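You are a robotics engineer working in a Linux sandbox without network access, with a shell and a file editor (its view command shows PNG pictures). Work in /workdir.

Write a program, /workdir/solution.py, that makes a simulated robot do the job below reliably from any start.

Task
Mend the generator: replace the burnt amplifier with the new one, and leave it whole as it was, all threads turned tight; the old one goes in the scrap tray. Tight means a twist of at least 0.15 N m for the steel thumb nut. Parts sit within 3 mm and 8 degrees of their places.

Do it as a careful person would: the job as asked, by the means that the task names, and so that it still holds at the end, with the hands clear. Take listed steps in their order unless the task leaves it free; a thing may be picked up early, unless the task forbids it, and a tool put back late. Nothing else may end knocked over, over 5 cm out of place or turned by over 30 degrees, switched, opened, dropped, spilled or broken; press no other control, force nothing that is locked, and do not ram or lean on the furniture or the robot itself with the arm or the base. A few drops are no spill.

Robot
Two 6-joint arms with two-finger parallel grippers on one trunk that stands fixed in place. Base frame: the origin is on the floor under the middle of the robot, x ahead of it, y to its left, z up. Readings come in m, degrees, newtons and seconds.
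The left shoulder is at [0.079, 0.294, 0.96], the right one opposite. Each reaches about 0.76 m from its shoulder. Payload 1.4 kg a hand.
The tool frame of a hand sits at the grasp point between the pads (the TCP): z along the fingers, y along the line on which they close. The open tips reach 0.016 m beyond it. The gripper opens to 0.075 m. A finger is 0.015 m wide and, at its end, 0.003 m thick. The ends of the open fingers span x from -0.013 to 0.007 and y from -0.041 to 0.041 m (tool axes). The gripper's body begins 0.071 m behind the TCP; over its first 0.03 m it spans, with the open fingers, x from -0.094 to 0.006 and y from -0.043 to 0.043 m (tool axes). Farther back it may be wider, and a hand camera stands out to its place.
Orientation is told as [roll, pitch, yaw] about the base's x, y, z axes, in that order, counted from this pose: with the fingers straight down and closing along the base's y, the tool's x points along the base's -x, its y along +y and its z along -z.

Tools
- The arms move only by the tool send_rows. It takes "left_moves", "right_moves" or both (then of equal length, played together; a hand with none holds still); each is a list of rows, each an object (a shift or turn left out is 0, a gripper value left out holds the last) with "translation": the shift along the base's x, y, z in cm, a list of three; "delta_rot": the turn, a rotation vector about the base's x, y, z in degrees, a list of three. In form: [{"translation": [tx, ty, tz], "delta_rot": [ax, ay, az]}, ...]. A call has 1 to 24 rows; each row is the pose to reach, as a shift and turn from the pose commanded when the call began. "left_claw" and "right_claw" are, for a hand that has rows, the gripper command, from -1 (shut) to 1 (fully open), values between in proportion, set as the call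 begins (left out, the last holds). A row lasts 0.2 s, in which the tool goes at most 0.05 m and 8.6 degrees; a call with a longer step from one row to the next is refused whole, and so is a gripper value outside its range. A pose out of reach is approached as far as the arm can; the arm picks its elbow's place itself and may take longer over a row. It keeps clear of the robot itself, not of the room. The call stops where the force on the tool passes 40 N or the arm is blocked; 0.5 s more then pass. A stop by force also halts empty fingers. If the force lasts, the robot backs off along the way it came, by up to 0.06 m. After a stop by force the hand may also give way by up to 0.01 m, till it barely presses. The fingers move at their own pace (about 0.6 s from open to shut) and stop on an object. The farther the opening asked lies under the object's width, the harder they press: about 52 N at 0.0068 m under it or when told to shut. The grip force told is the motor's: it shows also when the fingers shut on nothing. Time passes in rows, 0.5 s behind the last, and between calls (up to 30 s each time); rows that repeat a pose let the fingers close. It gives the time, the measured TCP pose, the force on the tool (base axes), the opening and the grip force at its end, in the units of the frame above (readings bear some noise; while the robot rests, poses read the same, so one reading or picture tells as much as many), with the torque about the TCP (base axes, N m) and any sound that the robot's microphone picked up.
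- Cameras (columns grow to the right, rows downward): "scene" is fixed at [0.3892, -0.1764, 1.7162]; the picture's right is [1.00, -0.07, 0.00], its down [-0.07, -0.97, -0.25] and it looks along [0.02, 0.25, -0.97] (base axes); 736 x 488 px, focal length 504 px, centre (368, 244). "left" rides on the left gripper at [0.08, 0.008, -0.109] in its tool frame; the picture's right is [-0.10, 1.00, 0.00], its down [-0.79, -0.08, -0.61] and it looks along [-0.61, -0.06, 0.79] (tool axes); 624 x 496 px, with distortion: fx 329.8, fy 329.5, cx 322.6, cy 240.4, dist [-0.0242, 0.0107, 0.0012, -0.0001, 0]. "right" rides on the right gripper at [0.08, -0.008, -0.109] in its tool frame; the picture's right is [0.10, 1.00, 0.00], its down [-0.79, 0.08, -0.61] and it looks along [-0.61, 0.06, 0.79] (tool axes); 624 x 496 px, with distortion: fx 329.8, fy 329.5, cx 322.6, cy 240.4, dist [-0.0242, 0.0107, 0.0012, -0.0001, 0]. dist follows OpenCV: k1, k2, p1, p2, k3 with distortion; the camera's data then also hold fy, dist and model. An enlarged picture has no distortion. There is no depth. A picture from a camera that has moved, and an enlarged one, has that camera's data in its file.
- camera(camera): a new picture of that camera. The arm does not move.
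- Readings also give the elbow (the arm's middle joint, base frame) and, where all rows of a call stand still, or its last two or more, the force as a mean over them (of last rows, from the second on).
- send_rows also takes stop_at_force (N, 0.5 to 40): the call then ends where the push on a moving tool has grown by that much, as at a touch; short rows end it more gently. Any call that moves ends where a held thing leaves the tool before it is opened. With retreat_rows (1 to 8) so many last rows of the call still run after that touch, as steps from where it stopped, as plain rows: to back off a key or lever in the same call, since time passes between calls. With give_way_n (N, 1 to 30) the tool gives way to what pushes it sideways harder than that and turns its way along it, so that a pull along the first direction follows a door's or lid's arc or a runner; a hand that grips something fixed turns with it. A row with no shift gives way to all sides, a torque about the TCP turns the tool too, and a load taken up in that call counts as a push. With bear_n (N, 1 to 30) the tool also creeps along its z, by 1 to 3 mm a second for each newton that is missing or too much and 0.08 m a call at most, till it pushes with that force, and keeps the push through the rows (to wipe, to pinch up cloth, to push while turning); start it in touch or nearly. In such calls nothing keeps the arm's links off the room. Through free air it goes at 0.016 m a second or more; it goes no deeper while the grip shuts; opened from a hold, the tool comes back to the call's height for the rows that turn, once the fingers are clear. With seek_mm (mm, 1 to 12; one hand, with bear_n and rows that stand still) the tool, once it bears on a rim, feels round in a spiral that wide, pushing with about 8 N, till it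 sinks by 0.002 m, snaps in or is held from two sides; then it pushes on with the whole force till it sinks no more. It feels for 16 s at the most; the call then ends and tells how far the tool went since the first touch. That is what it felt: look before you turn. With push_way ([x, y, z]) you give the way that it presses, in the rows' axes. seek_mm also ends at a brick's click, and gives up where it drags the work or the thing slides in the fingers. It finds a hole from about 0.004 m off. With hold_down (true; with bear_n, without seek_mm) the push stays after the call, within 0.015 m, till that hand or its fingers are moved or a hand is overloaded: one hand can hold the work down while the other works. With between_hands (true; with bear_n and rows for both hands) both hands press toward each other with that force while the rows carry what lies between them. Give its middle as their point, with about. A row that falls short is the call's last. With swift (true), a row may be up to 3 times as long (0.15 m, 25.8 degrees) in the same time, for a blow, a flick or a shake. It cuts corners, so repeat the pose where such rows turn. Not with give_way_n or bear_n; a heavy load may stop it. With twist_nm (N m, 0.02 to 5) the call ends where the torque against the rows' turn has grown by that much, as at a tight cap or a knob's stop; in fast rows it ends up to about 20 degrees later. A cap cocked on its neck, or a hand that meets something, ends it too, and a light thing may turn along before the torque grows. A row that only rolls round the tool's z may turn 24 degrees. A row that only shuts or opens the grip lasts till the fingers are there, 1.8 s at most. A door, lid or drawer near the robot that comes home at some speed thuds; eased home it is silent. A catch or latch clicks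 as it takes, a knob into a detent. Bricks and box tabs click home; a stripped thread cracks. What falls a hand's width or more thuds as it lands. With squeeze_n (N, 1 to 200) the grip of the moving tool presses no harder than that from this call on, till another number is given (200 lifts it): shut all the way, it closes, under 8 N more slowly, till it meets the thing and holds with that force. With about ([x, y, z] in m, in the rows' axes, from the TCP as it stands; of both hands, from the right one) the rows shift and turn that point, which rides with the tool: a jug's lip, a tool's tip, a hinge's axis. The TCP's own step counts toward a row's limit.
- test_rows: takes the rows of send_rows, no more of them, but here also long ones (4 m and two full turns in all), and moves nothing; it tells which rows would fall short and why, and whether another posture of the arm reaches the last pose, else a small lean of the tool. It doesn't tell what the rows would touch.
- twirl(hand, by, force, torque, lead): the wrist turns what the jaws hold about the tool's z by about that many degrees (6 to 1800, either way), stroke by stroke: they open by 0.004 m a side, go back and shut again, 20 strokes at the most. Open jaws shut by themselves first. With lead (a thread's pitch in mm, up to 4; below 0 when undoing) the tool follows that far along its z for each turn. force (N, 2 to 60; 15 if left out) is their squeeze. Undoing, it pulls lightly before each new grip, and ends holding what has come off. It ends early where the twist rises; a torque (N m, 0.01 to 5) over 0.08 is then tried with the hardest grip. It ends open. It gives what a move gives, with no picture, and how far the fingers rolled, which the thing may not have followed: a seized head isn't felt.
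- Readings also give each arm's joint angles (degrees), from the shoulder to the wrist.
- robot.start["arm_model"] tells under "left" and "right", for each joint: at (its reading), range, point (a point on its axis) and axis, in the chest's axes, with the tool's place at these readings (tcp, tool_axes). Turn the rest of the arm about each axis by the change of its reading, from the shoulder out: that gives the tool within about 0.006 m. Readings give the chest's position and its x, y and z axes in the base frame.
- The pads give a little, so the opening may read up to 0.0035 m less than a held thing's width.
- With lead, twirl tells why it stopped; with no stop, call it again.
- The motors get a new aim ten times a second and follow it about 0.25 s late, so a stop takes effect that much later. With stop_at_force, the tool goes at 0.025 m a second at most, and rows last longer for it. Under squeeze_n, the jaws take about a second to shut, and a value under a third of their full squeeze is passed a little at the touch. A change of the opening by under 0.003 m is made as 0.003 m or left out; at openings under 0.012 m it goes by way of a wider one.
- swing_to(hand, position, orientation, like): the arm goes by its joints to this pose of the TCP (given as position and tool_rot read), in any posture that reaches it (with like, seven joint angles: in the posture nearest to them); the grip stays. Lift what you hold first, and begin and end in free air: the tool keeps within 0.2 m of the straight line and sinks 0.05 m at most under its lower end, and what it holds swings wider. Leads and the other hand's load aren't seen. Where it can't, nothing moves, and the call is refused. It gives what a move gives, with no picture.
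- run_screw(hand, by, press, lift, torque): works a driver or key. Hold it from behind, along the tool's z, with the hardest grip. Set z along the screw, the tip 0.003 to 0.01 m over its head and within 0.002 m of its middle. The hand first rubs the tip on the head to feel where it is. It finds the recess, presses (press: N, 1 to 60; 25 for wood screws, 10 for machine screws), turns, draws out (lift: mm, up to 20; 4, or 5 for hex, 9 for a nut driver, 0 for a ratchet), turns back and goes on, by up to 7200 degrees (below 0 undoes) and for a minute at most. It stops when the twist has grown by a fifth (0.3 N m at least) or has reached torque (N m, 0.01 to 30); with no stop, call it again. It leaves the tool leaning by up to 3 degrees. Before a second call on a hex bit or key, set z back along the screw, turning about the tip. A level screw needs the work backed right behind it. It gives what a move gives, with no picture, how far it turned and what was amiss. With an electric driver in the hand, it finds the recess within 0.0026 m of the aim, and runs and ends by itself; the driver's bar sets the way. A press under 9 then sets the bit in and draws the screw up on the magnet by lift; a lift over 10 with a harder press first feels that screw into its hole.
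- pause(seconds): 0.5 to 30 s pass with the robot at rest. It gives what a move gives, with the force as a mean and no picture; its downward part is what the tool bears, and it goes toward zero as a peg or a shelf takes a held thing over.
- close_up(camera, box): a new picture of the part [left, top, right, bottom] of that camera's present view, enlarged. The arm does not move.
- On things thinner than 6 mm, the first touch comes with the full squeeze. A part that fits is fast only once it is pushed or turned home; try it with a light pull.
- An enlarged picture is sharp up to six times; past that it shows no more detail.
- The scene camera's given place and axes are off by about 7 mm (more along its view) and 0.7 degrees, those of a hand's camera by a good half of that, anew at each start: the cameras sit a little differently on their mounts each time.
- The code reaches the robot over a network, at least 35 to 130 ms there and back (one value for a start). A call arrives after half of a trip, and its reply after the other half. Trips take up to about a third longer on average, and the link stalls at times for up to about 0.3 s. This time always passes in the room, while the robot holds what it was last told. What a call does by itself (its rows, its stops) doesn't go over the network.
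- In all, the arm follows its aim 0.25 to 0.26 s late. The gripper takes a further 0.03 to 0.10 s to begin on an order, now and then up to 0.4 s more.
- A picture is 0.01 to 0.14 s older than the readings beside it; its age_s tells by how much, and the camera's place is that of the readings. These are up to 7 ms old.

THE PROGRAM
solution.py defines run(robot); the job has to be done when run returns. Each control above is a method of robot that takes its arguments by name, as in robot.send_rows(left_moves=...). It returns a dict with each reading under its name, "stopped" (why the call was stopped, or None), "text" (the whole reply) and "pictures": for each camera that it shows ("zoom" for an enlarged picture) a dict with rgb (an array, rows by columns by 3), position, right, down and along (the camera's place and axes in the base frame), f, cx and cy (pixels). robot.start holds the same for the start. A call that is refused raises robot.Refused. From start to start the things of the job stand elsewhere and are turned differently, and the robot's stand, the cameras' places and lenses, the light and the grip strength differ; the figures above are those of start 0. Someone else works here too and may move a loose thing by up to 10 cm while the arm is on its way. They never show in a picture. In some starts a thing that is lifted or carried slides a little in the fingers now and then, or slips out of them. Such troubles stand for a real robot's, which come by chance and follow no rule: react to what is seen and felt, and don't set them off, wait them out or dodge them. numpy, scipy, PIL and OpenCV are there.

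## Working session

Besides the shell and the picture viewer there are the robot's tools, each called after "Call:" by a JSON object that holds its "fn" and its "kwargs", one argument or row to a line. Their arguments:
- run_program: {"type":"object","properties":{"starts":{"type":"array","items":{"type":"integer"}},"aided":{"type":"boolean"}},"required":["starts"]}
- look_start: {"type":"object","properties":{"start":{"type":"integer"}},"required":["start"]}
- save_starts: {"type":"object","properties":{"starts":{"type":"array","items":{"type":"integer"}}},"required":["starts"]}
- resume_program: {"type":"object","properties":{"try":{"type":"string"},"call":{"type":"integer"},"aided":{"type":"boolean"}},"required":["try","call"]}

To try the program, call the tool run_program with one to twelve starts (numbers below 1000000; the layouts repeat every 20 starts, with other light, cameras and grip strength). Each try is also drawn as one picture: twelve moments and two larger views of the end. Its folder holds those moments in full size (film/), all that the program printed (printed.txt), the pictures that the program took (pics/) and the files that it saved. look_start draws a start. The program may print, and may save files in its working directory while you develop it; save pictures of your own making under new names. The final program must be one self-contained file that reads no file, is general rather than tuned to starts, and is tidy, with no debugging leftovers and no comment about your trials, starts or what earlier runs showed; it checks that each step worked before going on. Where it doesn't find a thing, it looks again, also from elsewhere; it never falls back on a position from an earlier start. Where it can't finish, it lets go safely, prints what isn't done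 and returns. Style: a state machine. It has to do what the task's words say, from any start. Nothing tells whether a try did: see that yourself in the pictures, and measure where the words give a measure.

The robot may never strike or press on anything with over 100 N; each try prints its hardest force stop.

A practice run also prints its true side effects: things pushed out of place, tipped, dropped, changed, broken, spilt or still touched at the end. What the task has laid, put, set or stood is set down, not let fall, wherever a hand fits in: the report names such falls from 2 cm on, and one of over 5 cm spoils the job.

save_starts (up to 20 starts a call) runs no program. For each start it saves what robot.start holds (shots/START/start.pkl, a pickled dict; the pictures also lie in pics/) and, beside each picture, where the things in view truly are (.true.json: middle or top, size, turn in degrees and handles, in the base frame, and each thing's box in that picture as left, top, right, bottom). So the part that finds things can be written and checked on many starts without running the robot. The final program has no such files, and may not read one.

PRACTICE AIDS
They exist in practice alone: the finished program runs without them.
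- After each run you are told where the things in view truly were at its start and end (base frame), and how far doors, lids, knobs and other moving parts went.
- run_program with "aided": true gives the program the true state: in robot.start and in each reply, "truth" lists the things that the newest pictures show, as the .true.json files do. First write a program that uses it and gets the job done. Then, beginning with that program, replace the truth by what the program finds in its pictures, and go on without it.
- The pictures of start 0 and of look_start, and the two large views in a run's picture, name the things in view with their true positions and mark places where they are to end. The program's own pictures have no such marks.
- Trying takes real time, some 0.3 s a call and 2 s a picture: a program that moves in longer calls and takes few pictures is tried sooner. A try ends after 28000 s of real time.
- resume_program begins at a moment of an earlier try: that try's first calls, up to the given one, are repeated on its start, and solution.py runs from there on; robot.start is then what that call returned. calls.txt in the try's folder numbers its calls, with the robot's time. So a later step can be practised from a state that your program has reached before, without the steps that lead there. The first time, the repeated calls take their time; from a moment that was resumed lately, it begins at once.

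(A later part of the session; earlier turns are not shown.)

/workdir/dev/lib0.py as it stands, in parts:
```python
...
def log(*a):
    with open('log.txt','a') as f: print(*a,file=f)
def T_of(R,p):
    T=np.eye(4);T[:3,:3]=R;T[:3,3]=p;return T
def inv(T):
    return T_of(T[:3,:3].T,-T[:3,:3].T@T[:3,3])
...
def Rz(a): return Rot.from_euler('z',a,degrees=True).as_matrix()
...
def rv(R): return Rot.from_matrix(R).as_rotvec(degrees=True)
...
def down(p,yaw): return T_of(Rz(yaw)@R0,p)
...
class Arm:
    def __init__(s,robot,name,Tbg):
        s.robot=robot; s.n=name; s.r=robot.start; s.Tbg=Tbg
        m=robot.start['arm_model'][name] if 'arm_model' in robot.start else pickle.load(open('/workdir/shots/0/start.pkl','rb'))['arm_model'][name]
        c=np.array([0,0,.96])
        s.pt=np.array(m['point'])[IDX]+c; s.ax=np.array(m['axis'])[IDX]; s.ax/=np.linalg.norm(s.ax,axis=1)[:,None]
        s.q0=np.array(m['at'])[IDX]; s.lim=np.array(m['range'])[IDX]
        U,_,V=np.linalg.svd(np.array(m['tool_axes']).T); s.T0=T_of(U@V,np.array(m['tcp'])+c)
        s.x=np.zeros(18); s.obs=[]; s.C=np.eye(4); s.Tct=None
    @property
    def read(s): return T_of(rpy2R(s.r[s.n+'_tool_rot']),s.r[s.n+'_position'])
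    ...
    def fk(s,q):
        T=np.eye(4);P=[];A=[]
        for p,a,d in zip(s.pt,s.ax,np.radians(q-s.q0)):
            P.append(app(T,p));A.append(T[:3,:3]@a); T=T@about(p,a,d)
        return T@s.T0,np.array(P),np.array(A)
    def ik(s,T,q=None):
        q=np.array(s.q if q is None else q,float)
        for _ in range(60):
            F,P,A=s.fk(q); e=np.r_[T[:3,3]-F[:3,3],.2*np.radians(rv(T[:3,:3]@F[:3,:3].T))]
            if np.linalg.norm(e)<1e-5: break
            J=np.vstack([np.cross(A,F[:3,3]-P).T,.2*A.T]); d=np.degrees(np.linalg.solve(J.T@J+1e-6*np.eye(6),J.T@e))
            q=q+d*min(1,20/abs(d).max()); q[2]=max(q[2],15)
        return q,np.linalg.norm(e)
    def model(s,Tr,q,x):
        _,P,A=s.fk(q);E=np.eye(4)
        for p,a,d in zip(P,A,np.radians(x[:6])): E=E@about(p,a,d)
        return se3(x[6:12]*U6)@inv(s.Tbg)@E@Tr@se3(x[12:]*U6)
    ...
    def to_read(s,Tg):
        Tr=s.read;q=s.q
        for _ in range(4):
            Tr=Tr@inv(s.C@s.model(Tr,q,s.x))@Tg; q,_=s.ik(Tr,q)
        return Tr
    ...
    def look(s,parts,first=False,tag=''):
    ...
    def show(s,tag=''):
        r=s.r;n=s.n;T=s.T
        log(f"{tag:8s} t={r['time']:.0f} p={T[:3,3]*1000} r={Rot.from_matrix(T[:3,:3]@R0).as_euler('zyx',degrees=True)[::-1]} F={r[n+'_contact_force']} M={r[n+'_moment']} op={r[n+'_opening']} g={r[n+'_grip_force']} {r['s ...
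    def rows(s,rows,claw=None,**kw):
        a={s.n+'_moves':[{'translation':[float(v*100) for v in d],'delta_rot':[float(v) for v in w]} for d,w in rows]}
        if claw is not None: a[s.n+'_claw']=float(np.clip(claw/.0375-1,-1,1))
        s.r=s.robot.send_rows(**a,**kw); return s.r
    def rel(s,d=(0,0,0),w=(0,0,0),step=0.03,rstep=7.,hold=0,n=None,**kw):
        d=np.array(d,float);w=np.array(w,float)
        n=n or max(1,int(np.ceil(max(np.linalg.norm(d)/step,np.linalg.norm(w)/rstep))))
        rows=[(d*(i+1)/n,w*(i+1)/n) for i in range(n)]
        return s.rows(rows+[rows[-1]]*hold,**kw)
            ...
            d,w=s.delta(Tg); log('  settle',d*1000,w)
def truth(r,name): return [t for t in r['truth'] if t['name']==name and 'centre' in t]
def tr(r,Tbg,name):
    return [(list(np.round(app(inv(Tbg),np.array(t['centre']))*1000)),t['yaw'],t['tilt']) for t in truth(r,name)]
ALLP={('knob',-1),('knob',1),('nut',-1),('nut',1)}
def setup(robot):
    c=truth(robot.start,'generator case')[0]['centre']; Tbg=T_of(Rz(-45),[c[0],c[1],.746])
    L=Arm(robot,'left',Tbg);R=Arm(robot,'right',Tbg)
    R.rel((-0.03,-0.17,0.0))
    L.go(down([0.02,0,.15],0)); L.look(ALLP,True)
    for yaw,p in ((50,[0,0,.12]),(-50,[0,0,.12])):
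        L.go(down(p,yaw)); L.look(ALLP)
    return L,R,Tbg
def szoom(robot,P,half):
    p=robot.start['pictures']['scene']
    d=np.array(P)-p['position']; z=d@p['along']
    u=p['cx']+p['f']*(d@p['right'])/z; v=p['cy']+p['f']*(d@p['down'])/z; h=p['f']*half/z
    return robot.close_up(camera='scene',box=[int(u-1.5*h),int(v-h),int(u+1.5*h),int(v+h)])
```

Call:
{"fn": "run_program", "kwargs": {
  "starts": [1,4,9,14],
  "aided": true
}}

```text
start 1: the program ran to its end; ended at 91 s after 48 calls; force stops 0; side effects: none; picture: runs/010_start1/film.png
truly, at the start (base frame, m): generator cover middle [0.371, 0.124, 0.79], turned -45.0 degrees; amplifier middle [0.327, 0.243, 0.756], turned -16.0 degrees; steel thumb nut middle [0.35, 0.185, 0.792], turned -45.0 degrees; steel thumb nut middle [0.432, 0.103, 0.792], turned -45.0 degrees; ribbed knob middle [0.33, 0.125, 0.794], turned -45.0 degrees; ribbed knob middle [0.373, 0.083, 0.794], turned -45.0 degrees; scrap tray top [0.54, 0.059, 0.75], turned -150.0 degrees; generator case middle [0.371, 0.124, 0.771], turned -45.0 degrees; generator leaflet middle [0.53, 0.404, 0.873], turned -40.0 degrees; repair work board middle [0.385, 0.138, 0.747], turned -45.0 degrees; scrap tray middle [0.54, 0.059, 0.758], turned 30.0 degrees; folded club t-shirt middle [0.196, 0.602, 0.771], turned -44.0 degrees; folded club t-shirt middle [0.199, 0.612, 0.75], turned -46.0 degrees
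truly, at the end (base frame, m): generator cover middle [0.371, 0.124, 0.79], turned -45.0 degrees; amplifier middle [0.327, 0.243, 0.756], turned -16.0 degrees; steel thumb nut middle [0.35, 0.185, 0.792], turned -45.0 degrees; steel thumb nut middle [0.432, 0.103, 0.792], turned -45.0 degrees; ribbed knob middle [0.33, 0.125, 0.794], turned -45.0 degrees; ribbed knob middle [0.373, 0.083, 0.794], turned -45.0 degrees; scrap tray top [0.54, 0.059, 0.75], turned -150.0 degrees; generator case middle [0.371, 0.124, 0.771], turned -45.0 degrees; repair work board middle [0.385, 0.138, 0.747], turned -45.0 degrees; scrap tray middle [0.54, 0.059, 0.758], turned 30.0 degrees; generator leaflet middle [0.53, 0.404, 0.873], turned -40.0 degrees

start 4: the program ran to its end; ended at 92 s after 48 calls; force stops 0; side effects: none; picture: runs/010_start4/film.png
truly, at the start (base frame, m): generator cover middle [0.477, 0.159, 0.79], turned -45.0 degrees; amplifier middle [0.482, 0.032, 0.756], turned 95.0 degrees; steel thumb nut middle [0.456, 0.22, 0.792], turned -45.0 degrees; steel thumb nut middle [0.538, 0.138, 0.792], turned -45.0 degrees; ribbed knob middle [0.436, 0.161, 0.794], turned -45.0 degrees; ribbed knob middle [0.479, 0.118, 0.794], turned -45.0 degrees; scrap tray top [0.611, 0.1, 0.75], turned -137.0 degrees; generator case middle [0.477, 0.159, 0.771], turned -45.0 degrees; repair work board middle [0.491, 0.173, 0.747], turned -45.0 degrees; folded club t-shirt middle [0.302, 0.638, 0.771], turned -44.0 degrees; folded club t-shirt middle [0.305, 0.647, 0.75], turned -46.0 degrees; generator leaflet middle [0.714, 0.346, 0.873], turned -45.0 degrees; scrap tray middle [0.611, 0.1, 0.758], turned 43.0 degrees
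truly, at the end (base frame, m): generator cover middle [0.477, 0.159, 0.79], turned -45.0 degrees; amplifier middle [0.482, 0.032, 0.756], turned 95.0 degrees; steel thumb nut middle [0.456, 0.22, 0.792], turned -45.0 degrees; ribbed knob middle [0.436, 0.161, 0.794], turned -45.0 degrees; ribbed knob middle [0.479, 0.118, 0.794], turned -45.0 degrees; scrap tray top [0.611, 0.1, 0.75], turned -137.0 degrees; generator case middle [0.477, 0.159, 0.771], turned -45.0 degrees; repair work board middle [0.491, 0.173, 0.747], turned -45.0 degrees; scrap tray middle [0.611, 0.1, 0.758], turned 43.0 degrees; generator leaflet middle [0.714, 0.346, 0.873], turned -45.0 degrees

start 9: the program ran to its end; ended at 94 s after 48 calls; force stops 0; side effects: none; picture: runs/010_start9/film.png
truly, at the start (base frame, m): generator cover middle [0.371, 0.053, 0.79], turned -45.0 degrees; amplifier middle [0.526, 0.048, 0.756], turned 97.0 degrees; steel thumb nut middle [0.35, 0.114, 0.792], turned -45.0 degrees; steel thumb nut middle [0.432, 0.032, 0.792], turned -45.0 degrees; ribbed knob middle [0.33, 0.054, 0.794], turned -45.0 degrees; ribbed knob middle [0.373, 0.012, 0.794], turned -45.0 degrees; scrap tray top [0.44, -0.181, 0.75], turned 19.0 degrees; generator case middle [0.371, 0.053, 0.771], turned -45.0 degrees; scrap tray middle [0.44, -0.181, 0.758], turned -161.0 degrees; repair work board middle [0.385, 0.067, 0.747], turned -45.0 degrees; generator leaflet middle [0.602, 0.287, 0.873], turned -44.0 degrees; folded club t-shirt middle [0.196, 0.532, 0.771], turned -44.0 degrees; folded club t-shirt middle [0.199, 0.541, 0.75], turned -46.0 degrees
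truly, at the end (base frame, m): generator cover middle [0.371, 0.053, 0.79], turned -45.0 degrees; amplifier middle [0.526, 0.048, 0.756], turned 97.0 degrees; steel thumb nut middle [0.35, 0.114, 0.792], turned -45.0 degrees; steel thumb nut middle [0.432, 0.032, 0.792], turned -45.0 degrees; ribbed knob middle [0.33, 0.054, 0.794], turned -45.0 degrees; ribbed knob middle [0.373, 0.012, 0.794], turned -45.0 degrees; scrap tray top [0.44, -0.181, 0.75], turned 19.0 degrees; generator case middle [0.371, 0.053, 0.771], turned -45.0 degrees; repair work board middle [0.385, 0.067, 0.747], turned -45.0 degrees; scrap tray middle [0.44, -0.181, 0.758], turned -161.0 degrees; generator leaflet middle [0.602, 0.287, 0.873], turned -44.0 degrees

start 14: the program ran to its end; ended at 95 s after 48 calls; force stops 0; side effects: none; picture: runs/010_start14/film.png
truly, at the start (base frame, m): generator cover middle [0.301, 0.124, 0.79], turned -45.0 degrees; amplifier middle [0.43, -0.061, 0.756], turned 115.0 degrees; steel thumb nut middle [0.279, 0.185, 0.792], turned -45.0 degrees; steel thumb nut middle [0.361, 0.103, 0.792], turned -45.0 degrees; ribbed knob middle [0.26, 0.125, 0.794], turned -45.0 degrees; ribbed knob middle [0.302, 0.083, 0.794], turned -45.0 degrees; scrap tray top [0.472, 0.087, 0.75], turned 61.0 degrees; generator case middle [0.301, 0.124, 0.771], turned -45.0 degrees; generator leaflet middle [0.553, 0.35, 0.873], turned -56.0 degrees; repair work board middle [0.315, 0.138, 0.747], turned -45.0 degrees; scrap tray middle [0.472, 0.087, 0.758], turned -119.0 degrees; folded club t-shirt middle [0.125, 0.602, 0.771], turned -44.0 degrees
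truly, at the end (base frame, m): generator cover middle [0.301, 0.124, 0.79], turned -45.0 degrees; amplifier middle [0.43, -0.061, 0.756], turned 115.0 degrees; steel thumb nut middle [0.279, 0.185, 0.792], turned -45.0 degrees; steel thumb nut middle [0.361, 0.103, 0.792], turned -45.0 degrees; ribbed knob middle [0.26, 0.125, 0.794], turned -45.0 degrees; ribbed knob middle [0.302, 0.083, 0.794], turned -45.0 degrees; scrap tray top [0.472, 0.087, 0.75], turned 61.0 degrees; generator case middle [0.301, 0.124, 0.771], turned -45.0 degrees; repair work board middle [0.315, 0.138, 0.747], turned -45.0 degrees; scrap tray middle [0.472, 0.087, 0.758], turned -119.0 degrees; generator leaflet middle [0.553, 0.35, 0.873], turned -56.0 degrees
```

```bash
cd /workdir; cat runs/010*/log.txt; ls -la --time-style=full-iso runs/010*/calls.txt
```

```text
q [29.02 33.78 91.64 54.58 90.    4.02] band [0.28 0.73 0.42 0.31 0.55 0.38] sag [ 0.02 -0.11 -0.03 -0.    0.01  0.07]
S1 lat [0.88 0.61 0.95 0.56 0.52 1.02 0.76] max 1.92 z [1.81 0.82 0.63 0.55 0.7  1.41 1.12]
S2 lat [1.31 0.43 0.81 0.45 0.63 0.42 1.09] max 1.57 z [1.62 1.2  1.24 1.9  2.26 1.95 1.82]
q [ 34.72  22.03 109.74  48.24  90.     9.72] band [0.19 0.59 0.36 0.69 0.28 0.56] sag [ 0.01 -0.07 -0.11  0.08  0.02  0.14]
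S1 lat [1.18 0.7  0.57 0.75 0.93 0.71 0.75] max 1.84 z [0.97 0.82 1.04 0.75 1.24 0.71 0.68]
S2 lat [1.67 0.83 0.83 0.47 0.81 0.61 0.63] max 1.64 z [2.12 1.72 2.01 1.89 2.21 2.05 2.61]
q [19.26 53.92 56.49 69.59 90.   -5.75] band [0.26 0.91 0.29 0.47 0.36 0.53] sag [-0.03 -0.17 -0.08  0.2   0.02  0.04]
S1 lat [1.39 1.18 1.61 0.58 0.87 1.48 0.43] max 1.91 z [1.61 1.9  1.37 0.7  1.13 1.41 0.78]
S2 lat [1.45 1.15 0.74 0.84 0.64 0.62 1.28] max 1.96 z [2.6  2.43 2.52 2.73 2.67 3.42 3.99]
q [37.13 42.25 77.41 60.34 90.   12.13] band [0.32 0.76 0.23 0.4  0.51 0.52] sag [ 0.06 -0.06 -0.16  0.05  0.11  0.16]
S1 lat [1.28 0.77 1.31 0.92 0.65 1.27 0.37] max 2.58 z [1.7  0.86 1.01 0.37 0.75 0.32 0.41]
S2 lat [1.52 0.42 0.9  0.69 0.58 0.71 0.35] max 1.35 z [2.47 1.83 1.58 2.26 2.23 2.23 2.41]
-rw-r--r-- 1 agent agent 947 1970-01-01 00:00:00.000000000 +0000 runs/010_start1/calls.txt
-rw-r--r-- 1 agent agent 947 1970-01-01 00:00:00.000000000 +0000 runs/010_start14/calls.txt
-rw-r--r-- 1 agent agent 947 1970-01-01 00:00:00.000000000 +0000 runs/010_start4/calls.txt
-rw-r--r-- 1 agent agent 947 1970-01-01 00:00:00.000000000 +0000 runs/010_start9/calls.txt
```

```bash
cd /workdir && python3 - <<'EOF'
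s=open('dev/lib0.py').read()
a=s.index("    def rows(s,rows"); b=s.index("def truth(")
s=s[:a]+'''    def play(s,Ts,claw=None,**kw):
        for i in range(0,len(Ts),24):
            c=s.cmd; part=Ts[i:i+24]
            a={s.n+'_moves':[{'translation':((T[:3,3]-c[:3,3])*100).tolist(),'delta_rot':rv(T[:3,:3]@c[:3,:3].T).tolist()} for T in part]}
            if claw is not None and i==0: a[s.n+'_claw']=float(np.clip(claw/.0375-1,-1,1))
            s.r=s.robot.send_rows(**a,**kw); s.cmd=part[-1]
            if s.r['stopped']: log('STOPPED',s.r['stopped']); s.cmd=s.read; return
    def jig(s,T,k,q):
        F,P,A=s.fk(q); b=s.band*k
        return T_of(Rot.from_rotvec(A.T@b,degrees=True).as_matrix()@T[:3,:3],T[:3,3]+np.cross(A,F[:3,3]-P).T@np.radians(b))
    def aim(s,Tg):
        return T_of(np.eye(3),s.bias)@s.to_read(Tg)
    def line(s,A,B,step,rstep):
        d=B[:3,3]-A[:3,3]; w=rv(B[:3,:3]@A[:3,:3].T); n=max(1,int(np.ceil(max(np.linalg.norm(d)/step,np.linalg.norm(w)/rstep))))
        return [T_of(Rot.from_rotvec(w*k/n,degrees=True).as_matrix()@A[:3,:3],A[:3,3]+d*k/n) for k in range(1,n+1)]
    def go(s,*Tgs,step=.035,calm=False,**kw):
        Ts=[s.cmd]
        for Tg in Tgs: Ts+=s.line(Ts[-1],s.aim(Tg),step,8)
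        q=s.ik(Ts[-1])[0]
        Ts+=[s.jig(Ts[-1],k,q) for k in ((0,2.2,-2,1.8,-1.6,1.4,-1.2,1,-.7,0) if calm else (0,))]
        s.play(Ts[1:],**kw)
    def ease(s,Tg,step=.002,gain=.5,**kw):
        Ts=s.line(s.cmd,s.aim(Tg),step,3); q=s.q; n=len(Ts)
        Ts+=[Ts[-1]]*4; ks=[1.6*(-1)**(n-i) for i in range(1,n+1)]+[-1.6,1.3,-.9,0]
        s.play([s.jig(T,k,q) for T,k in zip(Ts,ks)],**kw)
        e=s.to_read(Tg)[:3,3]-s.read[:3,3]; s.bias+=gain*e*[1,1,.6]
        return Tg[:3,3]-s.T[:3,3]
    def settle(s,Tg,n=4,tol=.001):
        for i in range(n):
            e=s.ease(Tg)
            if np.linalg.norm(e*[1,1,.6])<tol: break
        log('  settle',i,e*1000,'bias',s.bias*1000)
    def grip(s,w,**kw): s.play([s.cmd],claw=w,**kw)
    def roll(s,Tg,by,step=12,rise=0):
        n=int(np.ceil(abs(by)/step)); A=s.aim(Tg); B=s.aim(T_of(Rz(by)@Tg[:3,:3],Tg[:3,3]+UP*rise))
        Ts=[];q=s.q
        for k in range(1,n+1):
            T=T_of(Rz(by*k/n)@Tg[:3,:3],Tg[:3,3]+UP*rise*k/n); Tr=Ts[-1] if Ts else A
            for _ in range(2): q=s.ik(Tr,q)[0]; Tr=Tr@inv(s.C@s.model(Tr,q,s.x))@T
            Ts.append(Tr)
        s.play([T_of(np.eye(3),s.bias)@T for T in Ts],swift=step>8)
        return T
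'''+s[b:]
s=s.replace("s.C=np.eye(4); s.Tct=None","s.C=np.eye(4); s.Tct=None; s.cmd=s.read; s.bias=np.zeros(3); s.band=np.array([.28,.8,-.4,.45,.42,.5])")
s=s.replace("R.rel((-0.03,-0.17,0.0))","R.play(R.line(R.cmd,T_of(np.eye(3),[-.03,-.17,0])@R.cmd,.04,8))")
open('dev/lib0.py','w').write(s)
EOF
cat > dev/e9.py <<'EOF'
def grab(L,K,yaw,parts,op):
    L.go(down(K+[0,0,.06],yaw),down(K+[0,0,.022],yaw),claw=op,calm=True); L.look(parts)
    L.settle(down(K+[0,0,.022],yaw),2); L.settle(down(K,yaw),3)
def lay(L,p,yaw,op):
    L.go(down([p[0],p[1],.11],yaw),down(p+np.array([0,0,.015]),yaw),calm=True)
    L.ease(down(p+np.array([0,0,-.003]),yaw),gain=0); L.show('lay')
    L.grip(op); L.go(down([p[0],p[1],.11],yaw))
def run(robot):
    L,R,Tbg=setup(robot); parts=set(ALLP)
    for s in (-1,1):
        K=np.array([.03*s,-.028,.059])
        grab(L,K,20,parts,.036)
        L.grip(0); L.go(down(K+[0,0,.05],20),step=.006); L.show('pull'); parts.discard(('knob',s))
        lay(L,[-.12-.05*(s>0),-.08,.019],20,.036)
    for s in (-1,1):
        K=np.array([.058*s,.028,.058]); y0=-80
        L.go(down(K+[0,0,.06],20))
        grab(L,K,y0,parts,.042); T=down(K,y0)
        for i in range(14):
            L.grip(0,squeeze_n=30); L.show('shut')
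            if i==0:
                for k in range(4): T=L.roll(T,3); L.show('crack')
                T=L.roll(T,168)
            else: T=L.roll(T,180)
            L.show('turn')
            r=robot.camera(camera='left'); log(tr(r,Tbg,'steel thumb nut'),tr(r,Tbg,'generator case'))
            L.go(T_of(np.eye(3),[0,0,.014])@T,step=.007); L.show('pull')
            if L.T[2,3]>K[2]+.008: break
            L.go(T); L.grip(.042); T=L.roll(T,-180,step=18); L.ease(T); L.show('back')
        parts.discard(('nut',s))
        L.go(down(K+[0,0,.05],y0+180),down(K+[0,0,.05],20)); L.look(parts)
        szoom(robot,Tbg[:3,3]+[0,0,.04],.08)
        lay(L,[-.12-.05*(s>0),-.03,.019],20,.04)
    K=np.array([0,.013,.058])
    grab(L,K,0,parts,.068); L.grip(0,squeeze_n=200); L.show('cover')
    L.go(down(K+[0,0,.05],0),step=.005); L.show('lift'); r=robot.camera(camera='left'); log(tr(r,Tbg,'generator cover'))
    szoom(robot,Tbg[:3,3]+[0,0,.04],.08)
EOF
cat dev/lib0.py dev/e9.py > solution.py
```

```text
(no output)
```

Call:
{"fn": "run_program", "kwargs": {
  "starts": [15],
  "aided": true
}}

```text
start 15: the program ran to its end; ended at 526 s after 307 calls; force stops 1, the hardest at 40 N; side effects: tg cover is still touched; picture: runs/011_start15/film.png
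truly, at the start (base frame, m): generator cover middle [0.407, 0.088, 0.79], turned -45.0 degrees; amplifier middle [0.543, 0.113, 0.756], turned 109.0 degrees; steel thumb nut middle [0.385, 0.149, 0.792], turned -45.0 degrees; steel thumb nut middle [0.467, 0.067, 0.792], turned -45.0 degrees; ribbed knob middle [0.366, 0.09, 0.794], turned -45.0 degrees; ribbed knob middle [0.408, 0.047, 0.794], turned -45.0 degrees; scrap tray top [0.615, -0.064, 0.75], turned 135.0 degrees; generator case middle [0.407, 0.088, 0.771], turned -45.0 degrees; repair work board middle [0.421, 0.103, 0.747], turned -45.0 degrees; scrap tray middle [0.615, -0.064, 0.758], turned -45.0 degrees; generator leaflet middle [0.652, 0.261, 0.873], turned -46.0 degrees; folded club t-shirt middle [0.232, 0.567, 0.771], turned -44.0 degrees; folded club t-shirt middle [0.235, 0.576, 0.75], turned -46.0 degrees
truly, at the end (base frame, m): generator cover middle [0.405, 0.09, 0.828], turned -45.0 degrees; amplifier middle [0.543, 0.113, 0.756], turned 109.0 degrees; steel thumb nut middle [0.452, 0.228, 0.759], turned -131.0 degrees; steel thumb nut middle [0.551, -0.033, 0.759], turned -46.0 degrees; ribbed knob middle [0.269, 0.114, 0.754], turned -45.0 degrees; ribbed knob middle [0.231, 0.152, 0.754], turned -45.0 degrees; burnt amplifier middle [0.418, 0.1, 0.769], turned -45.0 degrees; scrap tray top [0.615, -0.064, 0.75], turned 135.0 degrees; generator case middle [0.407, 0.089, 0.771], turned -45.0 degrees; repair work board middle [0.421, 0.102, 0.747], turned -45.0 degrees; scrap tray middle [0.615, -0.064, 0.758], turned -45.0 degrees; generator leaflet middle [0.652, 0.261, 0.873], turned -46.0 degrees
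```

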